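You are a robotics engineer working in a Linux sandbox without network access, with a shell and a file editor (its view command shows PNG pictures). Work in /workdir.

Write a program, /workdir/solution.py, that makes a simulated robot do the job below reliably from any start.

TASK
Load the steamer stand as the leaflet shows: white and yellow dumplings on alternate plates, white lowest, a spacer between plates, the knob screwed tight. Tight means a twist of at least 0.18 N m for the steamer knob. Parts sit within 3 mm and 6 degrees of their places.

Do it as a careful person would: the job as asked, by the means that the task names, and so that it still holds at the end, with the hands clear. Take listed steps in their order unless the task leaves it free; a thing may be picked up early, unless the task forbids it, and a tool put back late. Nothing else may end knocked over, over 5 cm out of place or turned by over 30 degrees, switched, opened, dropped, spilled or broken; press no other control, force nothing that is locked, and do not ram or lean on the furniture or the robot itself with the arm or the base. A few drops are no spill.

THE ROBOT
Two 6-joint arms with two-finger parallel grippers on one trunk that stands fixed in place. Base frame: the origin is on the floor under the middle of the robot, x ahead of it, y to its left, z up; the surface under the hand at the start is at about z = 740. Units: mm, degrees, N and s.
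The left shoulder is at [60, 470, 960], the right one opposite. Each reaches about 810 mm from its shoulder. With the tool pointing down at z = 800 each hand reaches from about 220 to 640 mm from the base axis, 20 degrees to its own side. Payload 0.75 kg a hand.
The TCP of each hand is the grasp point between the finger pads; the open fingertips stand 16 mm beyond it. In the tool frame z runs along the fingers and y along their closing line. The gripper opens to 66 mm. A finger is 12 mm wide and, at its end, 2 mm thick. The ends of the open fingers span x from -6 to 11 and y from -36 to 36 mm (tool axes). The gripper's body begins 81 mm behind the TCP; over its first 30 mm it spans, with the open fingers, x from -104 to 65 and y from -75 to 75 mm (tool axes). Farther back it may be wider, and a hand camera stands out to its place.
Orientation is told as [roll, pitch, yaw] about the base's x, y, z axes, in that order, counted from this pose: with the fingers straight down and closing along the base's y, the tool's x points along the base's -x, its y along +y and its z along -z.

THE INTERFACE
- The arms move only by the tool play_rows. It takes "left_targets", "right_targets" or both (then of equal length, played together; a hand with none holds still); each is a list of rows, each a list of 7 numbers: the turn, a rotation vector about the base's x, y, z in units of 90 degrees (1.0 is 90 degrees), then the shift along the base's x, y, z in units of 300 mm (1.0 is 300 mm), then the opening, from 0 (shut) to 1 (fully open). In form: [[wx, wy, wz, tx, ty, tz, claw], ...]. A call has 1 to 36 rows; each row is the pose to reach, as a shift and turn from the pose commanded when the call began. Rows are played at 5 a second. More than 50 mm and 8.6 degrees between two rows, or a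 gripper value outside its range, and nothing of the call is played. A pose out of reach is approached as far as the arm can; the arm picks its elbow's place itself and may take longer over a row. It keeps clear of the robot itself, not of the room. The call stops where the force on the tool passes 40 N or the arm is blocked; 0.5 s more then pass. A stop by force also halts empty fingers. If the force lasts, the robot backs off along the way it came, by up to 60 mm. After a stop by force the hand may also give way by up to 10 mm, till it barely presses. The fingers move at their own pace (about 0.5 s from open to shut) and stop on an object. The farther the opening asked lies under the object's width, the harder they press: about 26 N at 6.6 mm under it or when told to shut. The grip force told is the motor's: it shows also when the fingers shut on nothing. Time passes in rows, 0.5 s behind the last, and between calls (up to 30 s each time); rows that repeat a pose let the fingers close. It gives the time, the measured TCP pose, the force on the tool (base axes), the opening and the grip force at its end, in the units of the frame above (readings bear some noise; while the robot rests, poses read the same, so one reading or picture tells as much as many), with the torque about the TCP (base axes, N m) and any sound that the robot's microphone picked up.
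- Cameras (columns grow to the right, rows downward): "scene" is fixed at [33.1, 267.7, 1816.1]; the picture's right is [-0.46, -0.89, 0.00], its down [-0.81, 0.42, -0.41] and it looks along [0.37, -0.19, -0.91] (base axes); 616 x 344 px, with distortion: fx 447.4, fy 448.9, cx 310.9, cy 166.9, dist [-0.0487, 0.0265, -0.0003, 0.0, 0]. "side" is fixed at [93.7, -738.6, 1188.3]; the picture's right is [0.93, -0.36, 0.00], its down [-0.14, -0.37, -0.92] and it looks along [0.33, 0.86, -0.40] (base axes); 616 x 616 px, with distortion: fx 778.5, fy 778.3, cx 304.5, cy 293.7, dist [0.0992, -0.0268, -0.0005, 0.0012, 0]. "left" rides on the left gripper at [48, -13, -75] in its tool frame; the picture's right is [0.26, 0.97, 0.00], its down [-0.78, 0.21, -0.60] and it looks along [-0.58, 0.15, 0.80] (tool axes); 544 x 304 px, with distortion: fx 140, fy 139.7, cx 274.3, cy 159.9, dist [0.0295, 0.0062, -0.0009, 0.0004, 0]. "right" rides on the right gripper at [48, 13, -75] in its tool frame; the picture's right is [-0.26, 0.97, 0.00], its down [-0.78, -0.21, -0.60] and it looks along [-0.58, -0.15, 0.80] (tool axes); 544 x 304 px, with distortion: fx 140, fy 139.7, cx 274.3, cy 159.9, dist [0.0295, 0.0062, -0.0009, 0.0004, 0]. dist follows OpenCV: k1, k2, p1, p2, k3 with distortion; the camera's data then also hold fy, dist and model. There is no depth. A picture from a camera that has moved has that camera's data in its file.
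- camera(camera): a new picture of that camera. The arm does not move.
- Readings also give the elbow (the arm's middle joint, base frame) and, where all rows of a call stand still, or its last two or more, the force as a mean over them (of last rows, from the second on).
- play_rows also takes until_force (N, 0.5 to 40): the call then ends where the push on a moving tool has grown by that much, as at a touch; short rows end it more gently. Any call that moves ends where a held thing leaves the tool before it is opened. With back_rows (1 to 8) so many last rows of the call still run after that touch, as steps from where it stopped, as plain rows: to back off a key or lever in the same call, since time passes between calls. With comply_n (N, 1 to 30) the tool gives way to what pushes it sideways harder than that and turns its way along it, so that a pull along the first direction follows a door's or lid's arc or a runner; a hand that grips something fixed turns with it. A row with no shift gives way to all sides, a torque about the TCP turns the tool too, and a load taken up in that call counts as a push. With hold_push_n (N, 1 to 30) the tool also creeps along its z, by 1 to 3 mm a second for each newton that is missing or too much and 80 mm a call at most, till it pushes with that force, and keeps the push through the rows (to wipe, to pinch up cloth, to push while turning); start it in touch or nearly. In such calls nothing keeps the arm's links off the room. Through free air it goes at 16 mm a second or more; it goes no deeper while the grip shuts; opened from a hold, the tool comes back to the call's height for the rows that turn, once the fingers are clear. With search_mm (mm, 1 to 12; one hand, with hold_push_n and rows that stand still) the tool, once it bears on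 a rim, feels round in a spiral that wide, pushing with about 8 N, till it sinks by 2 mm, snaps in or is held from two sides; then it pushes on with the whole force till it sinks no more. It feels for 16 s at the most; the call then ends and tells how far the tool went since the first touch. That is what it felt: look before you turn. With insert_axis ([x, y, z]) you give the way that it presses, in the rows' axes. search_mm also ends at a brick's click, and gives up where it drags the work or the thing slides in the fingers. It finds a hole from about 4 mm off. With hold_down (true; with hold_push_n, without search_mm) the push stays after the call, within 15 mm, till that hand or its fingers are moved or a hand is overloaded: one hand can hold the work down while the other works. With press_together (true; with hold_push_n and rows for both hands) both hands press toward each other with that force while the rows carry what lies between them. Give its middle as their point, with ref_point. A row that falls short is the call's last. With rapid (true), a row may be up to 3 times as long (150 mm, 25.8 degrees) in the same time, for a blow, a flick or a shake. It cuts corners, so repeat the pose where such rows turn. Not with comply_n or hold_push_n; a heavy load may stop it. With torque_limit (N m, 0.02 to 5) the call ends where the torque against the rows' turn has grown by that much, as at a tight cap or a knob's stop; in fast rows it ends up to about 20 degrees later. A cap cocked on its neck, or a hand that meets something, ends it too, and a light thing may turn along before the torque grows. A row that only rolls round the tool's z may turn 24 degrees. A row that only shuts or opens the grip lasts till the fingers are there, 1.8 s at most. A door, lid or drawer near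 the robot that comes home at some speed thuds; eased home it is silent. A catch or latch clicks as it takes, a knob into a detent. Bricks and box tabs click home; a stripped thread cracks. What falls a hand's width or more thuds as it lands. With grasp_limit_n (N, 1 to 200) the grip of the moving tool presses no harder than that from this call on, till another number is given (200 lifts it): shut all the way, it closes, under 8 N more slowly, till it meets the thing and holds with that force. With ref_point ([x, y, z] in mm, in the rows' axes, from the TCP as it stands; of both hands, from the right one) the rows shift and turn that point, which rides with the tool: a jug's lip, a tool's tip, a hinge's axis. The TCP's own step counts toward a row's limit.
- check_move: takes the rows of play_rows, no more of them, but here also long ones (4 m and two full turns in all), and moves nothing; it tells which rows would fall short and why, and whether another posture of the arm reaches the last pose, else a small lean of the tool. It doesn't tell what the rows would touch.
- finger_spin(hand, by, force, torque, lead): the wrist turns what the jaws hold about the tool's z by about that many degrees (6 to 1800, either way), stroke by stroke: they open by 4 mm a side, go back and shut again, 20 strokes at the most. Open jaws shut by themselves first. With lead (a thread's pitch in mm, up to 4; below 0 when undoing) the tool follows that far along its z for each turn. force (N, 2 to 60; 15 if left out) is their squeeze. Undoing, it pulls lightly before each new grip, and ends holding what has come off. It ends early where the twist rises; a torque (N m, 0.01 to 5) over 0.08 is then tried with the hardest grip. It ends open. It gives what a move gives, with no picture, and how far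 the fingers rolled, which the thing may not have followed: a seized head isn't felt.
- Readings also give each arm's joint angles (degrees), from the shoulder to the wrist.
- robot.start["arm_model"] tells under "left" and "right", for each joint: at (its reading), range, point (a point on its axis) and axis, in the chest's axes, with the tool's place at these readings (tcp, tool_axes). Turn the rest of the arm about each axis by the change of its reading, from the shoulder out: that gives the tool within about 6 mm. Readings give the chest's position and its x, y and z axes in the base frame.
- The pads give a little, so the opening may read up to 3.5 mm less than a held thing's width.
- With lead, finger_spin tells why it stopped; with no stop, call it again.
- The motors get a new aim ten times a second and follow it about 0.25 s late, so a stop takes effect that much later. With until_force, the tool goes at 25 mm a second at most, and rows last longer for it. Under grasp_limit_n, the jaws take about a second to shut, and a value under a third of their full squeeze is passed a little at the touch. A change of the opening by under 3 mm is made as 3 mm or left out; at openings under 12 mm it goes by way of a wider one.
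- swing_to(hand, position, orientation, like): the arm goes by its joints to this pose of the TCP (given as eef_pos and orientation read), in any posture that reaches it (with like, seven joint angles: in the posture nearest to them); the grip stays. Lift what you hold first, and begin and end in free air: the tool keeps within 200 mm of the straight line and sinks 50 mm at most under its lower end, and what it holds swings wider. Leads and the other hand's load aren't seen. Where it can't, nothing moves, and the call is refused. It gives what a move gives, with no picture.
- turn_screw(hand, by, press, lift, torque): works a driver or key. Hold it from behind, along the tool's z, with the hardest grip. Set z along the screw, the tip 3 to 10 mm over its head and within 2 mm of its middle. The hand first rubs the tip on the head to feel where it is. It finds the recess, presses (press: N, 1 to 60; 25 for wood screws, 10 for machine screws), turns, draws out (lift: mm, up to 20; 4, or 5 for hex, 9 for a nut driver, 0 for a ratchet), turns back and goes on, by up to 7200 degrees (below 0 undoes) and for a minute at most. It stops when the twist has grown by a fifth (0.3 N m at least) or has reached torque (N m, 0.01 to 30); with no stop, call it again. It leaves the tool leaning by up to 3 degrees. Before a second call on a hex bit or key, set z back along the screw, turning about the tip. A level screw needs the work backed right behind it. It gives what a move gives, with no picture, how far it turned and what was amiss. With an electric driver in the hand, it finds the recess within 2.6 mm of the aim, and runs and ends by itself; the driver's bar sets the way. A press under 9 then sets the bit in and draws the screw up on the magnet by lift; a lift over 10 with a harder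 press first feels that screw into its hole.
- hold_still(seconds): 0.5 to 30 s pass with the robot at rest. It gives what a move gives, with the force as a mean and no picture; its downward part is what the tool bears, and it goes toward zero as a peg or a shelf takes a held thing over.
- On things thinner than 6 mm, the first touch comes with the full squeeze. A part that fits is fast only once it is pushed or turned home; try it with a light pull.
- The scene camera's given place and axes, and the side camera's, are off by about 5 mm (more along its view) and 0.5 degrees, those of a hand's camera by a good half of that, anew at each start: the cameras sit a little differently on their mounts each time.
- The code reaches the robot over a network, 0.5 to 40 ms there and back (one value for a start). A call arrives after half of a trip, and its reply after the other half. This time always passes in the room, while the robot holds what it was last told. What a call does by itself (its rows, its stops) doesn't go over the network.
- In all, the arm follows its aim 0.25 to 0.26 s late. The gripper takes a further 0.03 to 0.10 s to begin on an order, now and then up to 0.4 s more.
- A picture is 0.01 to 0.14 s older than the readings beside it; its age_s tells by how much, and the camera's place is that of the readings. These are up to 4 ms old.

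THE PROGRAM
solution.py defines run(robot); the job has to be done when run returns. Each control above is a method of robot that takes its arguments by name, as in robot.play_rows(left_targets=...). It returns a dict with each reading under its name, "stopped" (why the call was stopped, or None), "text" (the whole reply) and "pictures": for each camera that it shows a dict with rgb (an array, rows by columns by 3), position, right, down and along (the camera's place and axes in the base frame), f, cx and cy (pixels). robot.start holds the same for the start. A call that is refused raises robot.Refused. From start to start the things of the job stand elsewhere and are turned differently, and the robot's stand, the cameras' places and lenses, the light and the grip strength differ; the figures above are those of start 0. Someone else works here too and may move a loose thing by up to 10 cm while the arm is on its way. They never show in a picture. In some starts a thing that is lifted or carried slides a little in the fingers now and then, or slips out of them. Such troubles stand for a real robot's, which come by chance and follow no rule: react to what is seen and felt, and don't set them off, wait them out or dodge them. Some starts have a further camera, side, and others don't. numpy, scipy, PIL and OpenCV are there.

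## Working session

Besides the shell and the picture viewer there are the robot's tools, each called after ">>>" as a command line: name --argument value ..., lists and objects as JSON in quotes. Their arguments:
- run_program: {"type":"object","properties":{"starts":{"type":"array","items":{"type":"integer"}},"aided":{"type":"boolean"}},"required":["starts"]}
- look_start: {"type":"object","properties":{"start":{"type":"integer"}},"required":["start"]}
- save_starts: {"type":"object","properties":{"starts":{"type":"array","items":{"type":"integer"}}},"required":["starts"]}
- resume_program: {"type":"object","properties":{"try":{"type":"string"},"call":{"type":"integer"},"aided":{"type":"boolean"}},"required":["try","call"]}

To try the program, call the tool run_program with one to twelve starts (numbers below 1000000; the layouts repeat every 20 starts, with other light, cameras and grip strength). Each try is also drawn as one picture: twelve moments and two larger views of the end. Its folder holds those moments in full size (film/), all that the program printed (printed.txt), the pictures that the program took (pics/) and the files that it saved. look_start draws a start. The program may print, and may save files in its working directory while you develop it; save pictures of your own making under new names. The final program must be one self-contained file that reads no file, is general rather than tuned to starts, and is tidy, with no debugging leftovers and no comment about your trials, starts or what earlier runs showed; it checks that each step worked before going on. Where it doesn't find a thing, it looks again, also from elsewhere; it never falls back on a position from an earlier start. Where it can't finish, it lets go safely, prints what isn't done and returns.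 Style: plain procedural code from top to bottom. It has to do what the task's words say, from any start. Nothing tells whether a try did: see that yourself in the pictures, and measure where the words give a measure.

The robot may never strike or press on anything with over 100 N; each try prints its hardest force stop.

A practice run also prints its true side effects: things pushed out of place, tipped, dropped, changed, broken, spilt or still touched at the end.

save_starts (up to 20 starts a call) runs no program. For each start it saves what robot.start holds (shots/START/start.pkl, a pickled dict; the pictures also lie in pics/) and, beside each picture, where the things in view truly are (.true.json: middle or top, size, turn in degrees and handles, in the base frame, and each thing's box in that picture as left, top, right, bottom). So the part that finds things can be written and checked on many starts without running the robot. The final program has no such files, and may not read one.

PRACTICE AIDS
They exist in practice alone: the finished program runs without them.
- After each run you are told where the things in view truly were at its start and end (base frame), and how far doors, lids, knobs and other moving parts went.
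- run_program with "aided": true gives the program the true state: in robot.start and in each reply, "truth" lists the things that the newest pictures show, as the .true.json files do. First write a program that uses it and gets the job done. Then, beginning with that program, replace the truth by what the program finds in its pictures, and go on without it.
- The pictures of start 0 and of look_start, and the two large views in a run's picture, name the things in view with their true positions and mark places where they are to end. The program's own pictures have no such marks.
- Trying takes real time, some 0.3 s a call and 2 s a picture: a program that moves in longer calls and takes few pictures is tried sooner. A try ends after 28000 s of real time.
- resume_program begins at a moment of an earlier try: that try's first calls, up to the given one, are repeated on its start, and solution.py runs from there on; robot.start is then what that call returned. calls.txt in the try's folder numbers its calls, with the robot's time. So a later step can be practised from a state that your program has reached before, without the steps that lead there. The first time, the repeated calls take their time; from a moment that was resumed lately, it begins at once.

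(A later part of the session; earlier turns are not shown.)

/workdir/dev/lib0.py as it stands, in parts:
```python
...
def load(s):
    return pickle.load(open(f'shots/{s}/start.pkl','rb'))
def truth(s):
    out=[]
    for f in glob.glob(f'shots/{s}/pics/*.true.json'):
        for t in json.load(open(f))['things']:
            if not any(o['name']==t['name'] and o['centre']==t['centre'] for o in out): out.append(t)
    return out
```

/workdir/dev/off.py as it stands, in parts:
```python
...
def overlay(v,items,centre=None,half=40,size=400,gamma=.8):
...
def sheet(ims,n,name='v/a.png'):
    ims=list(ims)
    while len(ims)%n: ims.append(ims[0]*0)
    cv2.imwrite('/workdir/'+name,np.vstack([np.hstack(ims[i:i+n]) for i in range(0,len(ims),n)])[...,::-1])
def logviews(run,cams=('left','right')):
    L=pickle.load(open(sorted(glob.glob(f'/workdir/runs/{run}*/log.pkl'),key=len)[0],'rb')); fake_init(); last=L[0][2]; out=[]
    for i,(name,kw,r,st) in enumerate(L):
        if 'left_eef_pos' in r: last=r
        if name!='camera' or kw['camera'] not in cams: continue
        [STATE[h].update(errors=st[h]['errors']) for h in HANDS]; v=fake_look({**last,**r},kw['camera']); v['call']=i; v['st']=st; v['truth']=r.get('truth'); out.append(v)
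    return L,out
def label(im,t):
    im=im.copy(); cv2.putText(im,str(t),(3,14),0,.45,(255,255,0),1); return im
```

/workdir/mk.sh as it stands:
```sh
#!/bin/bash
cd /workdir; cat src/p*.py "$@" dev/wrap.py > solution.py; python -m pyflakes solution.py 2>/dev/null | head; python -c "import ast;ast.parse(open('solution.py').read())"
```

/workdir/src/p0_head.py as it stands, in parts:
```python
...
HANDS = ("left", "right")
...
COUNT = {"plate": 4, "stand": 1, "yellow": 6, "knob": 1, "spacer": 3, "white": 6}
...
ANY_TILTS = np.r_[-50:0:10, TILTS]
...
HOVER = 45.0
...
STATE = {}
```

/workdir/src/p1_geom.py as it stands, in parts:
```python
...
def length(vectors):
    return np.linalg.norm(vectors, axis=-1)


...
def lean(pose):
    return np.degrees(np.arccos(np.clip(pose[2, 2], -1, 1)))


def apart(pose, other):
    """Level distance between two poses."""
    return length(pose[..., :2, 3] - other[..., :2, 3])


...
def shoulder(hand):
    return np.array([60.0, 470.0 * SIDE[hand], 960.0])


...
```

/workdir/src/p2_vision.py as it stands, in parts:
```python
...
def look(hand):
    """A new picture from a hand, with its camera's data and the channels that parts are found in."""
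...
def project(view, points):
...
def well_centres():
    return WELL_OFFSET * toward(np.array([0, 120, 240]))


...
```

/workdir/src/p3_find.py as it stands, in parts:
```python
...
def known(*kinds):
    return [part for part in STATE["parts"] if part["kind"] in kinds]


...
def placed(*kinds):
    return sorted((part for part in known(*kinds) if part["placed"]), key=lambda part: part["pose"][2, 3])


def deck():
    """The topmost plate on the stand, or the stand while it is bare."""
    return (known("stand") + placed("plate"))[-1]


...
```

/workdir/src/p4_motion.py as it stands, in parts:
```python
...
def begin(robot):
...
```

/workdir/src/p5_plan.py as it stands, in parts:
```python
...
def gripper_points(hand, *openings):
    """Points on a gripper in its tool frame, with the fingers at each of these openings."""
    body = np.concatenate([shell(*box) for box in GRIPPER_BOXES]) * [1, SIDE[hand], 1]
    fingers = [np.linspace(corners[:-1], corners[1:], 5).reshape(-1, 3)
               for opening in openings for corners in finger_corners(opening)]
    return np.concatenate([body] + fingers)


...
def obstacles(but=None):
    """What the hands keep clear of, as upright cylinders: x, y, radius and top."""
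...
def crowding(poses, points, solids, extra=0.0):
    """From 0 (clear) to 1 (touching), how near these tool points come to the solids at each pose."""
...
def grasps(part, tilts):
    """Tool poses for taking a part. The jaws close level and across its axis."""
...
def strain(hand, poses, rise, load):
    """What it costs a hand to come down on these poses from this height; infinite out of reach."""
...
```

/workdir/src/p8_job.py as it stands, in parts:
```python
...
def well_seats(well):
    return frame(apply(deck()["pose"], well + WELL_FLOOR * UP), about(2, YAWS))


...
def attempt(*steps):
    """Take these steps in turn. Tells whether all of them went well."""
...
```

View /workdir/v/a.png

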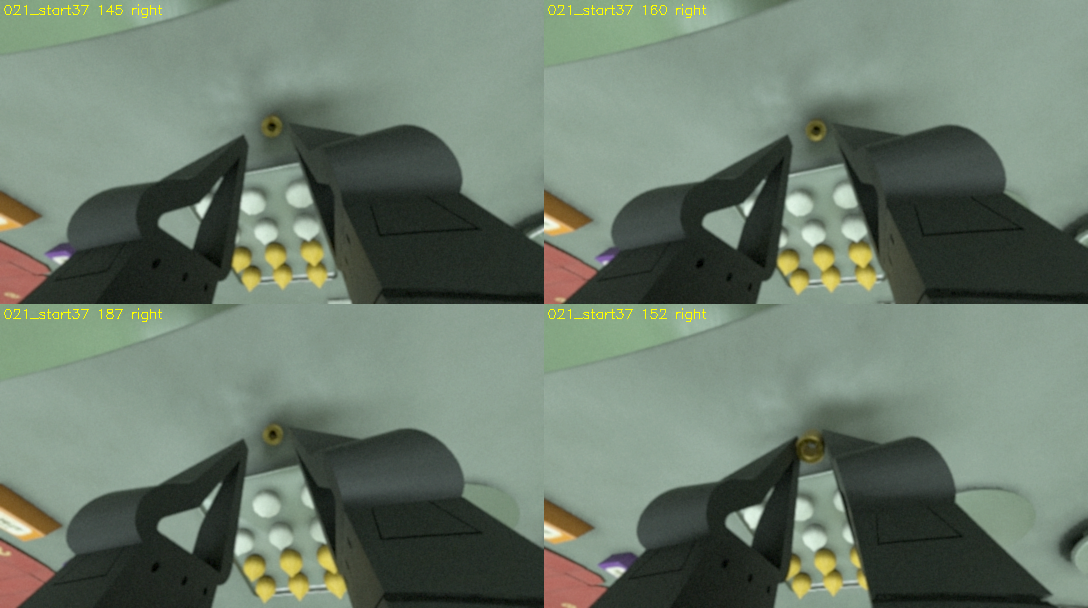

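```bash
cd /workdir && cat > dev/slips.py <<'E'
import sys; sys.path.insert(0,'dev')
exec(open('dev/off.py').read())
np.set_printoptions(precision=0)
for f in sorted(sum([glob.glob(f'runs/{a}*/log.pkl') for a in sys.argv[1:]],[])):
    L=pickle.load(open(f,'rb')); n=0; prev={h:None for h in HANDS}; out=[]
    for i,(name,kw,r,st) in enumerate(L):
        if name!='play_rows': continue
        h='left' if 'left_targets' in kw else 'right'
        hd=st[h].get('holds')
        if hd and not prev[h]: n+=1; t0=i
        prev[h]=hd
        if r['stopped'] : out.append('   %d %s %s pick#%d +%d calls, %.1fs at %s: %s %s'%(i,h,hd and hd['kind'],n,i-t0 if hd else -1,r['clock']-L[t0-1][2]['clock'] if hd else -1,np.array(r[h+'_eef_pos']),r['stopped'][:30],[k+':'+str(r[k])[:30] for k in r if 'sound' in k or 'hear' in k]))
        k=[k for k in r if 'out of reach' in k]
        if k: out.append('   %d %s reach %s %s'%(i,h,np.array(r[h+'_eef_pos']),r[k[0]][:100]))
    print(f[5:16],len(L),'picks',n); print(*out[:6],sep='\n') if out else 0
E
python dev/slips.py 01[5-9] 02
```

```text
015_start1/ 52 picks 0
015_start10 52 picks 0
015_start11 51 picks 0
015_start17 52 picks 0
015_start2/ 52 picks 0
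015_start4/ 52 picks 0
015_start6/ 51 picks 0
015_start9/ 52 picks 0
016_start20 52 picks 0
016_start21 52 picks 0
016_start23 52 picks 0
016_start24 52 picks 0
017_start20 260 picks 6
017_start21 314 picks 8
   88 left stand pick#2 +9 calls, 11.3s at [412. -63. 902.]: stopped in row 3 (left hand):  []
   90 left stand pick#2 +11 calls, 14.5s at [411. -57. 923.]: stopped in row 3 (left hand):  []
   92 left stand pick#2 +13 calls, 17.4s at [414. -50. 924.]: stopped in row 3 (left hand):  []
   94 left stand pick#2 +15 calls, 20.2s at [416. -43. 917.]: stopped in row 3 (left hand):  []
017_start23 248 picks 5
017_start24 286 picks 7
018_start20 288 picks 6
018_start21 347 picks 10
018_start23 340 picks 9
018_start24 566 picks 14
019_start23 31 picks 1
   18 left spacer pick#1 +17 calls, 47.8s at [406. -57. 920.]: stopped in row 3 (left hand):  []
   27 left spacer pick#1 +26 calls, 62.7s at [405. -59. 920.]: stopped in row 3 (left hand):  []
020_start20 325 picks 7
   292 left None pick#7 +-1 calls, -1.0s at [338.  76. 912.]: stopped in row 6 (left hand):  []
   307 left None pick#7 +-1 calls, -1.0s at [332.  78. 894.]: stopped in row 6 (left hand):  []
   322 left None pick#7 +-1 calls, -1.0s at [333.  77. 894.]: stopped in row 6 (left hand):  []
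020_start21 68 picks 1
   62 right stand pick#1 +0 calls, 1.8s at [459.   8. 897.]: stopped in row 5 (right hand): []
   63 right stand pick#1 +1 calls, 3.7s at [455.   3. 905.]: stopped in row 7 (right hand): []
   65 right stand pick#1 +3 calls, 6.6s at [448.  -3. 912.]: stopped in row 2 (right hand): []
   67 right stand pick#1 +5 calls, 9.4s at [444.  -7. 928.]: stopped in row 2 (right hand): []
020_start23 790 picks 25
   62 right stand pick#1 +2 calls, 3.5s at [392. -42. 946.]: stopped in row 3 (right hand): []
020_start24 682 picks 26
   676 right knob pick#26 +18 calls, 32.4s at [430. -80. 943.]: stopped in row 3 (right hand): []
   678 right knob pick#26 +20 calls, 36.4s at [429. -82. 960.]: stopped in row 3 (right hand): []
   679 right knob pick#26 +21 calls, 37.5s at [428. -83. 948.]: stopped in row 3 (right hand): []
   681 right knob pick#26 +23 calls, 40.9s at [420. -82. 944.]: stopped in row 3 (right hand): []
021_start20 647 picks 23
   356 right yellow pick#13 +0 calls, 2.2s at [ 427. -226.  808.]: stopped in row 5 (right hand): []
021_start21 521 picks 17
021_start22 811 picks 23
   338 right yellow pick#12 +4 calls, 9.0s at [433. -25. 867.]: stopped in row 6 (right hand): []
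021_start29 837 picks 27
   57 right reach [ 249. -153.  775.] row 1 (row 1: the arm would meet the robot's body; short by 7.0 mm and 0.0 degrees)
   58 right reach [ 249. -153.  775.] row 1 (row 1: the arm would meet the robot's body; short by 6.0 mm and 0.0 degrees)
   59 right reach [ 249. -153.  775.] row 1 (row 1: the arm would meet the robot's body; short by 6.0 mm and 0.0 degrees)
   60 right reach [ 249. -153.  775.] row 1 (row 1: the arm would meet the robot's body; short by 6.0 mm and 0.0 degrees)
   76 right reach [ 250. -152.  775.] row 1 (row 1: the arm would meet the robot's body; short by 6.0 mm and 0.0 degrees)
   77 right reach [ 249. -152.  774.] row 1 (row 1: the arm would meet the robot's body; short by 5.0 mm and 0.0 degrees)
021_start30 245 picks 7
021_start37 370 picks 13
```

```bash
cd /workdir && grep -n -B7 -A4 -m1 Mishap runs/021_start21/trace.txt | cut -c1-150; echo; grep -n -B4 -A14 -m1 Mishap runs/021_start20/trace.txt | cut -c1-150; echo;  grep -n -B4 -A14 -m1 Mishap runs/021_start22/trace.txt | cut -c1-170; ls runs/021_start22; tail -30 runs/021_start22/printed.txt | cut -c1-600
```

```text
186-  set down [-0.27 -0.16  0.55]
187-  locate 475 right white [443.35 -92.15 836.76] [-1.69 -0.64] yaw -50.2 score 0.97 share 1.00
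188-  locate 475 right plate [411.35 -64.95 833.46] [-0.   -0.17] yaw 80.4 score 0.90 share 0.93
189-  off by [-1.15  0.2 ]
190-  locate 478 left plate [411.72 -64.12 833.25] [0.37 0.84] yaw 80.6 score 0.95 share 0.96
191-== take plate 480 left head 70 tilt 47
192-  locate 482 left plate [303.5  220.31 739.96] [5.42 3.71] yaw 0.4 score 0.18 share 0.24
193:Mishap: the plate is not where it should be.
194-  on the rod? plate []
195-  find plate (390,190,754)0.95
196-Mishap: no white dumpling is in sight.
197-  locate 505 right plate [411.42 -65.05 833.43] [-0.3  -0.93] yaw 80.6 score 0.89 share 0.90

136-== take yellow 347 right head -40 tilt 42
137-  locate 350 right yellow [ 437.68 -225.68  743.51] [-0.24  0.59] yaw -0.0 score 0.95 share 1.00
138-  width 30.9
139-  [call 356 play_rows stopped: stopped in row 5 (right hand): the held thing left the tool; the commanded pose is now the measured one]
140:Mishap: the yellow dumpling slipped out of the fingers.
141-  locate 368 left plate [385.04  60.13 791.18] [ 0.29 -0.41] yaw -78.2 score 0.75 share 0.88
142-  find yellow (435,-228,756)0.96
143-== take yellow 369 right head 110 tilt 37
144-  locate 370 right yellow [ 436.43 -228.34  743.45] [ 0.44 -0.29] yaw 0.0 score 0.96 share 1.00
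145-  width 30.0
146-  gauge 376 [-0.22 -0.76 -0.62] [-0.03 -0.01 -0.02] share 0.74 0.74 width 30.0
147-  gauge 380 [-0.03  0.47 -0.29] [0.01 0.01 0.01] share 0.59 0.59 width 30.0
148-  locate 380 right plate [384.67  60.28 791.45] [-0.38  0.15] yaw -78.4 score 0.51 share 0.79
149-  set down [0.72 0.88 6.28]
150-  locate 389 right yellow [394.35  17.41 794.7 ] [ 1.01 -0.76] yaw -90.2 score 0.60 share 1.00
151-  locate 389 right plate [385.44  60.79 791.08] [0.77 0.5 ] yaw -79.2 score 0.60 share 0.65
152-  off by [ 0.88 -1.13]
153-== take yellow 390 right head -40 tilt 42
154-  locate 393 right yellow [ 491.71 -247.36  743.63] [-0.15  0.39] yaw -0.0 score 0.95 share 1.00

127-  locate 328 right yellow [ 452.87 -241.58  743.68] [-0.42  0.82] yaw -0.0 score 0.94 share 1.00
128-  width 28.5
129-  gauge 335 [ 0.83  0.2  -0.9 ] [-0.02  0.02  0.  ] share 0.55 0.55 width 29.2
130-  [call 338 play_rows stopped: stopped in row 6 (right hand): the held thing left the tool; the commanded pose is now the measured one]
131:Mishap: the yellow dumpling slipped out of the fingers.
132-  locate 357 right plate [405.25 -55.44 791.44] [-0.17  0.28] yaw -74.2 score 0.81 share 0.76
133-  find yellow 
134-  find yellow (418,-101,805)0.44 (415,-108,806)0.18 (426,-85,816)0.07
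135-  locate 388 right plate [405.25 -55.45 791.41] [-0. -0.] yaw -74.1 score 0.81 share 0.77
136-  find yellow (402,-496,756)0.23 (347,-499,756)0.22 (787,11,756)0.06 (787,-15,756)-0.03
137-  find yellow (418,-101,805)0.44 (344,-501,750)0.26 (400,-493,762)0.25 (348,-498,759)0.23 (400,-494,762)0.23 (415,-108,806)0.18 (788,-6,765)0.10 (780,8,763)0.07
138-== take yellow 389 right head 60 tilt 0
139-  locate 390 right yellow [ 447.88 -300.47  743.72] [-0.12  0.56] yaw -0.0 score 0.94 share 1.00
140-  width 30.0
141-  gauge 397 [ 2.02  0.25 -1.51] [-0.01  0.03  0.  ] share 0.65 0.69 width 30.0
142-  gauge 401 [ 0.12 -0.4  -0.61] [-0.02  0.04 -0.  ] share 0.64 0.64 width 30.0
143-  locate 401 right plate [404.39 -55.1  791.42] [-0.86  0.35] yaw -74.6 score 0.54 share 0.55
144-  set down [0.65 0.67 1.33]
145-  locate 410 right yellow [434.54 -25.36 794.77] [-0.07 -0.86] yaw 9.5 score 0.91 share 1.00
calls.txt
film
film.png
log.pkl
pics
printed.txt
solution.py
trace.txt
Mishap: the yellow dumpling slipped out of the fingers.
Mishap: the yellow dumpling is not where it should be.
Mishap: no yellow dumpling is in sight.
Mishap: no yellow dumpling is in sight.
Mishap: no yellow dumpling is in sight.
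Mishap: no yellow dumpling is in sight.
Not done: the knob is not tight. Still to go on the stand: 0 x plate, 1 x yellow dumpling, 1 x knob, 0 x space
calls 811 pics 231 cpu 238
```

```bash
cd /workdir && python - <<'E'
exec(open('dev/off.py').read())
L,V=logviews('021_start22')
ims=[]
for v in V:
    if 338<v['call']<=357 or v['call'] in (401,410) or 415<v['call']<440:
        c=project(v,np.array([418,-101,805.]))
        ims.append(label(overlay(v,[],c,35,330),v['call']))
sheet(ims[:12],4)
E
ls dev; grep -n "true\|truth" -r dev/*.py | head -5; ls shots | head -3; python -c "
import json,glob
for t in json.load(open(glob.glob('/workdir/shots/0/pics/*scene.true.json')[0])): print(t)" | head -12 | cut -c1-250
```

```text
a1.pkl
a1.py
a2.pkl
a2.py
a3.py
a4.py
a5.py
a6.py
a7.py
b1.py
b2.py
b3.py
base.py
c1.py
c2.py
c3.py
c4.py
c5.py
c6.py
c7.py
cal0.py
cen1.pkl
cen10.pkl
cen11.pkl
cen17.pkl
cen2.pkl
cen4.pkl
cen6.pkl
cen9.pkl
d1.py
d2.py
d3.py
d4.py
d5.py
d6.py
d7.py
e1.py
e10.py
e2.py
e3.py
e4.py
e5.py
e6.py
e6lib.py
e7.py
e8.py
e9.py
err0.pkl
err1.pkl
err10.pkl
err11.pkl
err17.pkl
err2.pkl
err4.pkl
err6.pkl
err9.pkl
f1.py
lg.py
lib0.py
off.py
ok_left.npy
ok_right.npy
pv.py
res.py
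rot.py
slips.py
sub.py
vis0.py
wrap.py
dev/b3.py:6:    fake_init(); d=load(s); T=truth(s); v=fake_look(d,'scene'); t=time.time(); print('==',s)
dev/d1.py:4:    T=truth(s); st=[t for t in T if 'stand' in t['name']][0]['centre']
dev/e10.py:6:    T=robot.start['truth']
dev/lib0.py:4:def truth(s):
dev/lib0.py:6:    for f in glob.glob(f'shots/{s}/pics/*.true.json'):
0
1
10
time_s
things
```

View /workdir/v/a.png

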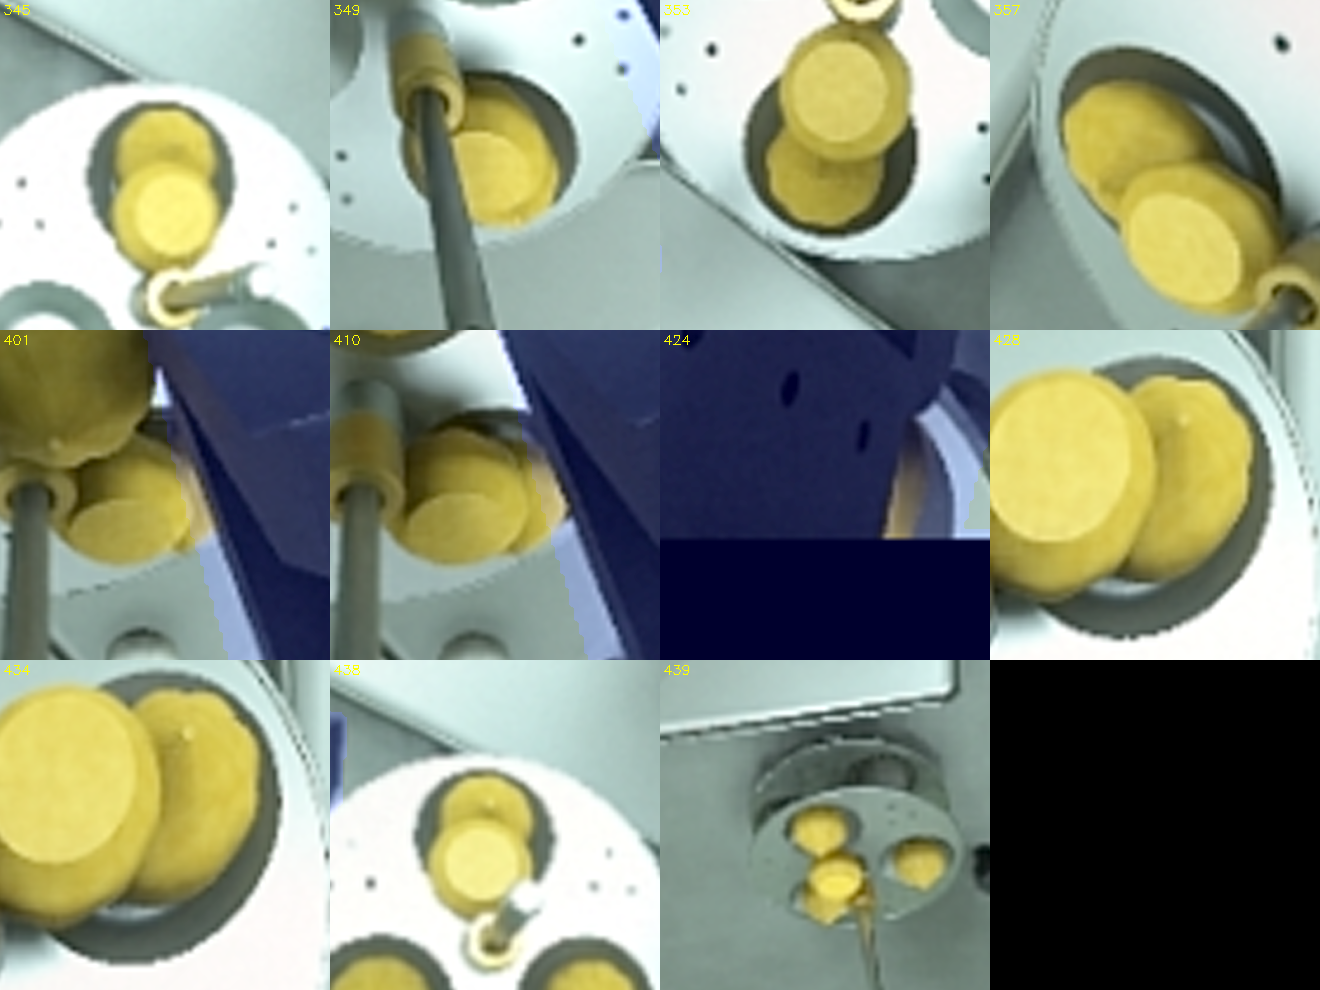

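```bash
cd /workdir && cat dev/lib0.py; ls -lt dev/*.py | head -14; cat dev/d1.py | head -50; python - <<'E'
import sys; sys.path.insert(0,'dev')
exec(open('dev/lib0.py').read())
for t in truth(17): print(str(t)[:170])
E
```

```text
import pickle, json, glob, numpy as np, cv2
def load(s):
    return pickle.load(open(f'shots/{s}/start.pkl','rb'))
def truth(s):
    out=[]
    for f in glob.glob(f'shots/{s}/pics/*.true.json'):
        for t in json.load(open(f))['things']:
            if not any(o['name']==t['name'] and o['centre']==t['centre'] for o in out): out.append(t)
    return out
-rw-r--r-- 1 agent agent  993 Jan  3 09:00 dev/slips.py
-rw-r--r-- 1 agent agent 1207 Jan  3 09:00 dev/rot.py
-rw-r--r-- 1 agent agent  872 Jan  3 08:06 dev/f1.py
-rw-r--r-- 1 agent agent 1936 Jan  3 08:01 dev/wrap.py
-rw-r--r-- 1 agent agent  890 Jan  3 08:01 dev/res.py
-rw-r--r-- 1 agent agent  668 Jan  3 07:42 dev/e2.py
-rw-r--r-- 1 agent agent  673 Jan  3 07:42 dev/pv.py
-rw-r--r-- 1 agent agent  850 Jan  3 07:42 dev/lg.py
-rw-r--r-- 1 agent agent  417 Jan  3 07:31 dev/e1.py
-rw-r--r-- 1 agent agent 1499 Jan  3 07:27 dev/d7.py
-rw-r--r-- 1 agent agent 2283 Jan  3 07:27 dev/off.py
-rw-r--r-- 1 agent agent  482 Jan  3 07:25 dev/d6.py
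-rw-r--r-- 1 agent agent  575 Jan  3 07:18 dev/d4.py
-rw-r--r-- 1 agent agent  534 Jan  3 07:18 dev/sub.py
from off import *
from lib0 import *
for s in range(20):
    T=truth(s); st=[t for t in T if 'stand' in t['name']][0]['centre']
    d={h:length(np.array(st[:2])-shoulder(h)[:2]) for h in HANDS}
    pl=sorted(round(length(np.array(t['centre'][:2])-shoulder('left')[:2])) for t in T if 'plate' in t['name'])
    du=[round(length(np.array(t['centre'][:2])-shoulder('right')[:2])) for t in T if 'dump' in t['name']]
    sp=[np.round(np.array(t['centre'][:2])-st[:2]).tolist() for t in T if 'spacer' in t['name']]
    print(s,np.round(st[:2]),'L %.0f R %.0f'%(d['left'],d['right']),pl,min(du),max(du),sp)
{'name': 'steamer stand', 'centre': [566.0, -9.0, 826.0], 'size': [132.0, 132.0, 173.0], 'yaw': -89.0, 'tilt': 0, 'foot_top_z': [740.0, 913.0], 'box': [246, 183, 331, 311
{'name': 'steamer plate', 'centre': [416.0, 175.0, 754.0], 'size': [151.0, 149.0, 29.0], 'yaw': -90.0, 'tilt': 0, 'foot_top_z': [740.0, 769.0], 'box': [292, 331, 414, 398
{'name': 'white dumpling', 'centre': [478.0, -149.0, 759.0], 'size': [34.0, 33.0, 31.0], 'yaw': 27.0, 'tilt': 0, 'foot_top_z': [744.0, 775.0], 'box': [354, 245, 376, 266]
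{'name': 'white dumpling', 'centre': [480.0, -209.0, 759.0], 'size': [34.0, 33.0, 31.0], 'yaw': 53.0, 'tilt': 0, 'foot_top_z': [744.0, 775.0], 'box': [362, 232, 383, 252]
{'name': 'white dumpling', 'centre': [481.0, -265.0, 759.0], 'size': [34.0, 33.0, 31.0], 'yaw': -49.0, 'tilt': 0, 'foot_top_z': [744.0, 775.0], 'box': [369, 221, 388, 241
{'name': 'brass spacer', 'centre': [462.0, -64.0, 750.0], 'size': [19.0, 18.0, 20.0], 'yaw': -65.0, 'tilt': 0, 'foot_top_z': [740.0, 760.0], 'box': [356, 273, 368, 290]}
{'name': 'steamer plate', 'centre': [594.0, 171.0, 754.0], 'size': [151.0, 149.0, 29.0], 'yaw': -70.0, 'tilt': 0, 'foot_top_z': [740.0, 769.0], 'box': [165, 310, 280, 370
{'name': 'yellow dumpling', 'centre': [591.0, -145.0, 759.0], 'size': [34.0, 33.0, 31.0], 'yaw': 5.0, 'tilt': 0, 'foot_top_z': [744.0, 775.0], 'box': [290, 238, 311, 258]
{'name': 'yellow dumpling', 'centre': [593.0, -201.0, 759.0], 'size': [34.0, 33.0, 31.0], 'yaw': -155.0, 'tilt': 0, 'foot_top_z': [744.0, 775.0], 'box': [300, 227, 319, 2
{'name': 'yellow dumpling', 'centre': [596.0, -260.0, 759.0], 'size': [34.0, 33.0, 31.0], 'yaw': 125.0, 'tilt': 0, 'foot_top_z': [744.0, 775.0], 'box': [308, 216, 327, 23
{'name': 'brass spacer', 'centre': [359.0, 19.0, 750.0], 'size': [19.0, 18.0, 20.0], 'yaw': -61.0, 'tilt': 0, 'foot_top_z': [740.0, 760.0], 'box': [412, 305, 427, 324]}
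{'name': 'steamer plate', 'centre': [416.0, 355.0, 754.0], 'size': [151.0, 149.0, 29.0], 'yaw': -40.0, 'tilt': 0, 'foot_top_z': [740.0, 769.0], 'box': [234, 406, 384, 506
{'name': 'white dumpling', 'centre': [535.0, -148.0, 759.0], 'size': [34.0, 33.0, 31.0], 'yaw': -119.0, 'tilt': 0, 'foot_top_z': [744.0, 775.0], 'box': [322, 242, 343, 26
{'name': 'white dumpling', 'centre': [536.0, -204.0, 759.0], 'size': [34.0, 33.0, 31.0], 'yaw': 15.0, 'tilt': 0, 'foot_top_z': [744.0, 775.0], 'box': [330, 230, 351, 249]
{'name': 'white dumpling', 'centre': [538.0, -261.0, 759.0], 'size': [34.0, 33.0, 31.0], 'yaw': 55.0, 'tilt': 0, 'foot_top_z': [744.0, 775.0], 'box': [338, 219, 358, 237]
{'name': 'brass spacer', 'centre': [452.0, 25.0, 750.0], 'size': [19.0, 18.0, 20.0], 'yaw': -125.0, 'tilt': 0, 'foot_top_z': [740.0, 760.0], 'box': [348, 298, 361, 315]}
```

```bash
cd /workdir && cat > dev/g1.py <<'E'
exec(open('dev/off.py').read())
for run in ('021_start37','021_start30'):
    L=pickle.load(open(f'runs/{run}/log.pkl','rb'))
    st=[l[3]['full'] for l in L if l[0]=='camera'][-1]
    STATE.clear(); STATE.update(st)
    print(run,deck()['pose'][:3,3],STATE['far'],[(p['kind'],p['pose'][:3,3].round()) for p in placed(*COUNT)])
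    for well in well_centres():
        g=well_seats(well)[0]; d={'kind':'white','pose':g,'placed':False}
        print(' well',g[:3,3].round(),[int(length((g[:3,3]-shoulder(h))[:2])) for h in HANDS])
        if any(apart(p['pose'],g)<10 for p in known('white')): continue
        P=grasps(d,ANY_TILTS)
        for h in HANDS:
            s=strain(h,P,HOVER,0)[0].reshape(36,-1); c=crowding(P,gripper_points(h,43),obstacles()).reshape(36,-1)
            print('  ',h)
            for k,t in enumerate(ANY_TILTS):
                print('   %3d'%t,''.join('.' if s[i,k]==np.inf and c[i,k]>=.5 else 'r' if s[i,k]==np.inf else 'c' if c[i,k]>=.5 else str(int(c[i,k]*10)) for i in range(36)))
E
python dev/g1.py
```

```text
021_start37 [419.14 -51.47 749.3 ] 709.2255907669382 [('plate', array([419., -51., 749.])), ('white', array([445., -86., 753.])), ('spacer', array([419., -51., 778.]))]
 well [445. -86. 753.] [676, 543]
 well [436. -12. 753.] [611, 592]
   left
   -50 rrrrrrr0000c..r0cccc..............rr
   -40 rrrrrr000000rr04cccc...............r
   -30 rrrrrr000142002ccccc................
   -20 .rr....ccccc00cccccc................
   -10 ..r.....ccc4cccccc..................
     0 ..........................rr........
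    10 c..................r......0000r.cccc
    20 cc................rr...rr000000rcccc
    30 cc...............rrrrrrr0000000r0ccc
    37 cc...............rrrrrrr0000000r02cc
    42 cc..............rrrrrrrrr00000rrr0cc
    47 cc..............rrrrrrrrr00000rrr0cc
   right
   -50 rrrrrrrrrrrrr...cccccc...cccccc...rr
   -40 rrrrrrrrrrrrrrrrcccccc...cccccc....r
   -30 rrrrrrrrrrrrrrr.cccccccccccccccc....
   -20 .rr.........rr.ccccccccccccccccc....
   -10 ..r........r...ccccccccccccccccc....
     0 ......................rrr...........
    10 ccccc.cccccccc.....rrrrr......r..ccc
    20 ccccc.cccccccc....rrrrrrrrr...rr.ccc
    30 ccccc.cccccccc...rrrrrrrrrrrrrrrr.cc
    37 cccc...cccccc....rrrrrrrrrrrrrrrrrcc
    42 cccc...cccccc...rrrrrrrrrrrrrrrrrrcc
    47 cccc...cccccc...rrrrrrrrrrrrrrrrrrcc
 well [376. -57. 753.] [614, 520]
   left
   -50 ......cccc1rrr00000rrrrrrrrr........
   -40 ......ccccc0rr00000rrrrrrrrr........
   -30 ......cccccc0004210rrrrrrrr.........
   -20 ......ccccccc02cccc.....rr..........
   -10 .........ccccc2cc......r............
     0 ..rr................................
    10 ..rrrrr...................cccc.rccc.
    20 1rrrrrrr................ccccccr2ccc3
    30 0rrrrrrrr...............ccccc1r00000
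    37 0rrrrrrrrr..............ccccc0r00000
    42 0rrrrrrrrr..............cccc3rrr0000
    47 0rrrrrrrrr..............cccc2rrr0000
   right
   -50 ..........rrrr000000000r0000cccccc..
   -40 ...........rr000000000rrrr04ccccccc.
   -30 ...........c0004210001rrr02ccccccccc
   -20 cccc...cccccc02ccccccccc00cccccccccc
   -10 cccc...ccccccc2cccccccc4cccccccccccc
     0 4cccc..ccccccccccccccccccccccccccc20
    10 ccccc.3cccccccccccccccccccccccc00000
    20 012cc.40ccccccccccccc.....cccc000000
    30 0000rrr00ccccccccc...........r000000
    37 0000rrrr02ccccccc............rr00000
    42 0000rrrr00cccccc............rrr00000
    47 0000rrr003cccccc............rrrr0000
021_start30 [450.18  97.63 749.3 ] 727.5192108737496 [('plate', array([450.,  98., 749.])), ('white', array([483.,  68., 753.])), ('spacer', array([450.,  98., 778.]))]
 well [483.  69. 753.] [582, 685]
 well [458. 140. 753.] [517, 728]
   left
   -50 rrrrr000000000r00cccccccc..........r
   -40 rrrr000000000rrr2ccccccccc..........
   -30 .r00320000033rrrccccccccccc.........
   -20 cc01ccccccccc00ccccccccccccccccc..cc
   -10 ccc4cccccccccccccccccccccccccccc..cc
     0 ccccccccccccccccccccccccccc104cc..cc
    10 cccccccccccccccccccc1cccccc10000..cc
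    20 ccccccccccccc...ccc21ccc30000000rccc
    30 ccccccccc.........rr00000000000rrrcc
    37 cccccccc..........rrr0000000000rrr0c
    42 ccccccc...........rrrr000000000rrr0c
    47 ccccccc..........rrrrr0000000000rr04
   right
   -50 rrrrrrrrrrrrrrrrr..................r
   -40 rrrrrrrrrrrrrrrrr...................
   -30 .rrrrrrrrrrrrrrr....................
   -20 ..rr.........rr.....................
   -10 ...r................................
     0 .......................rrr..........
    10 ....................rrrrrr.....r....
    20 ...................rrrrrrrrrr...r...
    30 ..................rrrrrrrrrrrrrrrr..
    37 ..................rrrrrrrrrrrrrrrrr.
    42 ..................rrrrrrrrrrrrrrrrr.
    47 .................rrrrrrrrrrrrrrrrrrr
 well [409.  84. 753.] [520, 654]
   left
   -50 ....ccccccc30r0000000000rrrrr.......
   -40 ...cccccccccrrrr000000000rrrr.......
   -30 .ccccccccccccrr03200000330rr........
   -20 cccccccccccccc01ccccccccc00ccc...ccc
   -10 ccccccccccccccc4ccccccccccccccc..ccc
     0 ccc104ccccccccccccccccccccccccc..ccc
    10 ccc10000ccccccccccccccccccccccc.rccc
    20 300000000cc.....cccccccccccccccrrccc
    30 00000000rr..........ccccccccccrrr000
    37 0000000rrrr..........cccccccccrrrr00
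    42 000000rrrrr..........cccccccccrrr000
    47 000000rrr.rr..........ccccccc20rr000
   right
   -50 ...........rrrrrrrr0000rrr000.......
   -40 ............rrrrrrr0000000002.......
   -30 .............rrrrrrr00033000c.......
   -20 ..............rr.......cc0r.........
   -10 ...............r....................
     0 rr.................................r
    10 rr.....r........................rrrr
    20 rrrr4..c0......................rrrrr
    30 rr0000r000c...................rrrrrr
    37 r00000r0000...................rrrrrr
    42 r00000r0000...................rrrrrr
    47 r0000rrr2c4r.................rrrrrrr
```

```bash
cd /workdir && cat > /tmp/x.py <<'E'
def run(robot):
    begin(robot)
    attempt(withdraw, look_around)
    look("left")
    print("Lying:", [p["kind"] for p in STATE["parts"] if lean(p["pose"]) > 20])
E
./mk.sh /tmp/x.py
```

```text
(no output)
```

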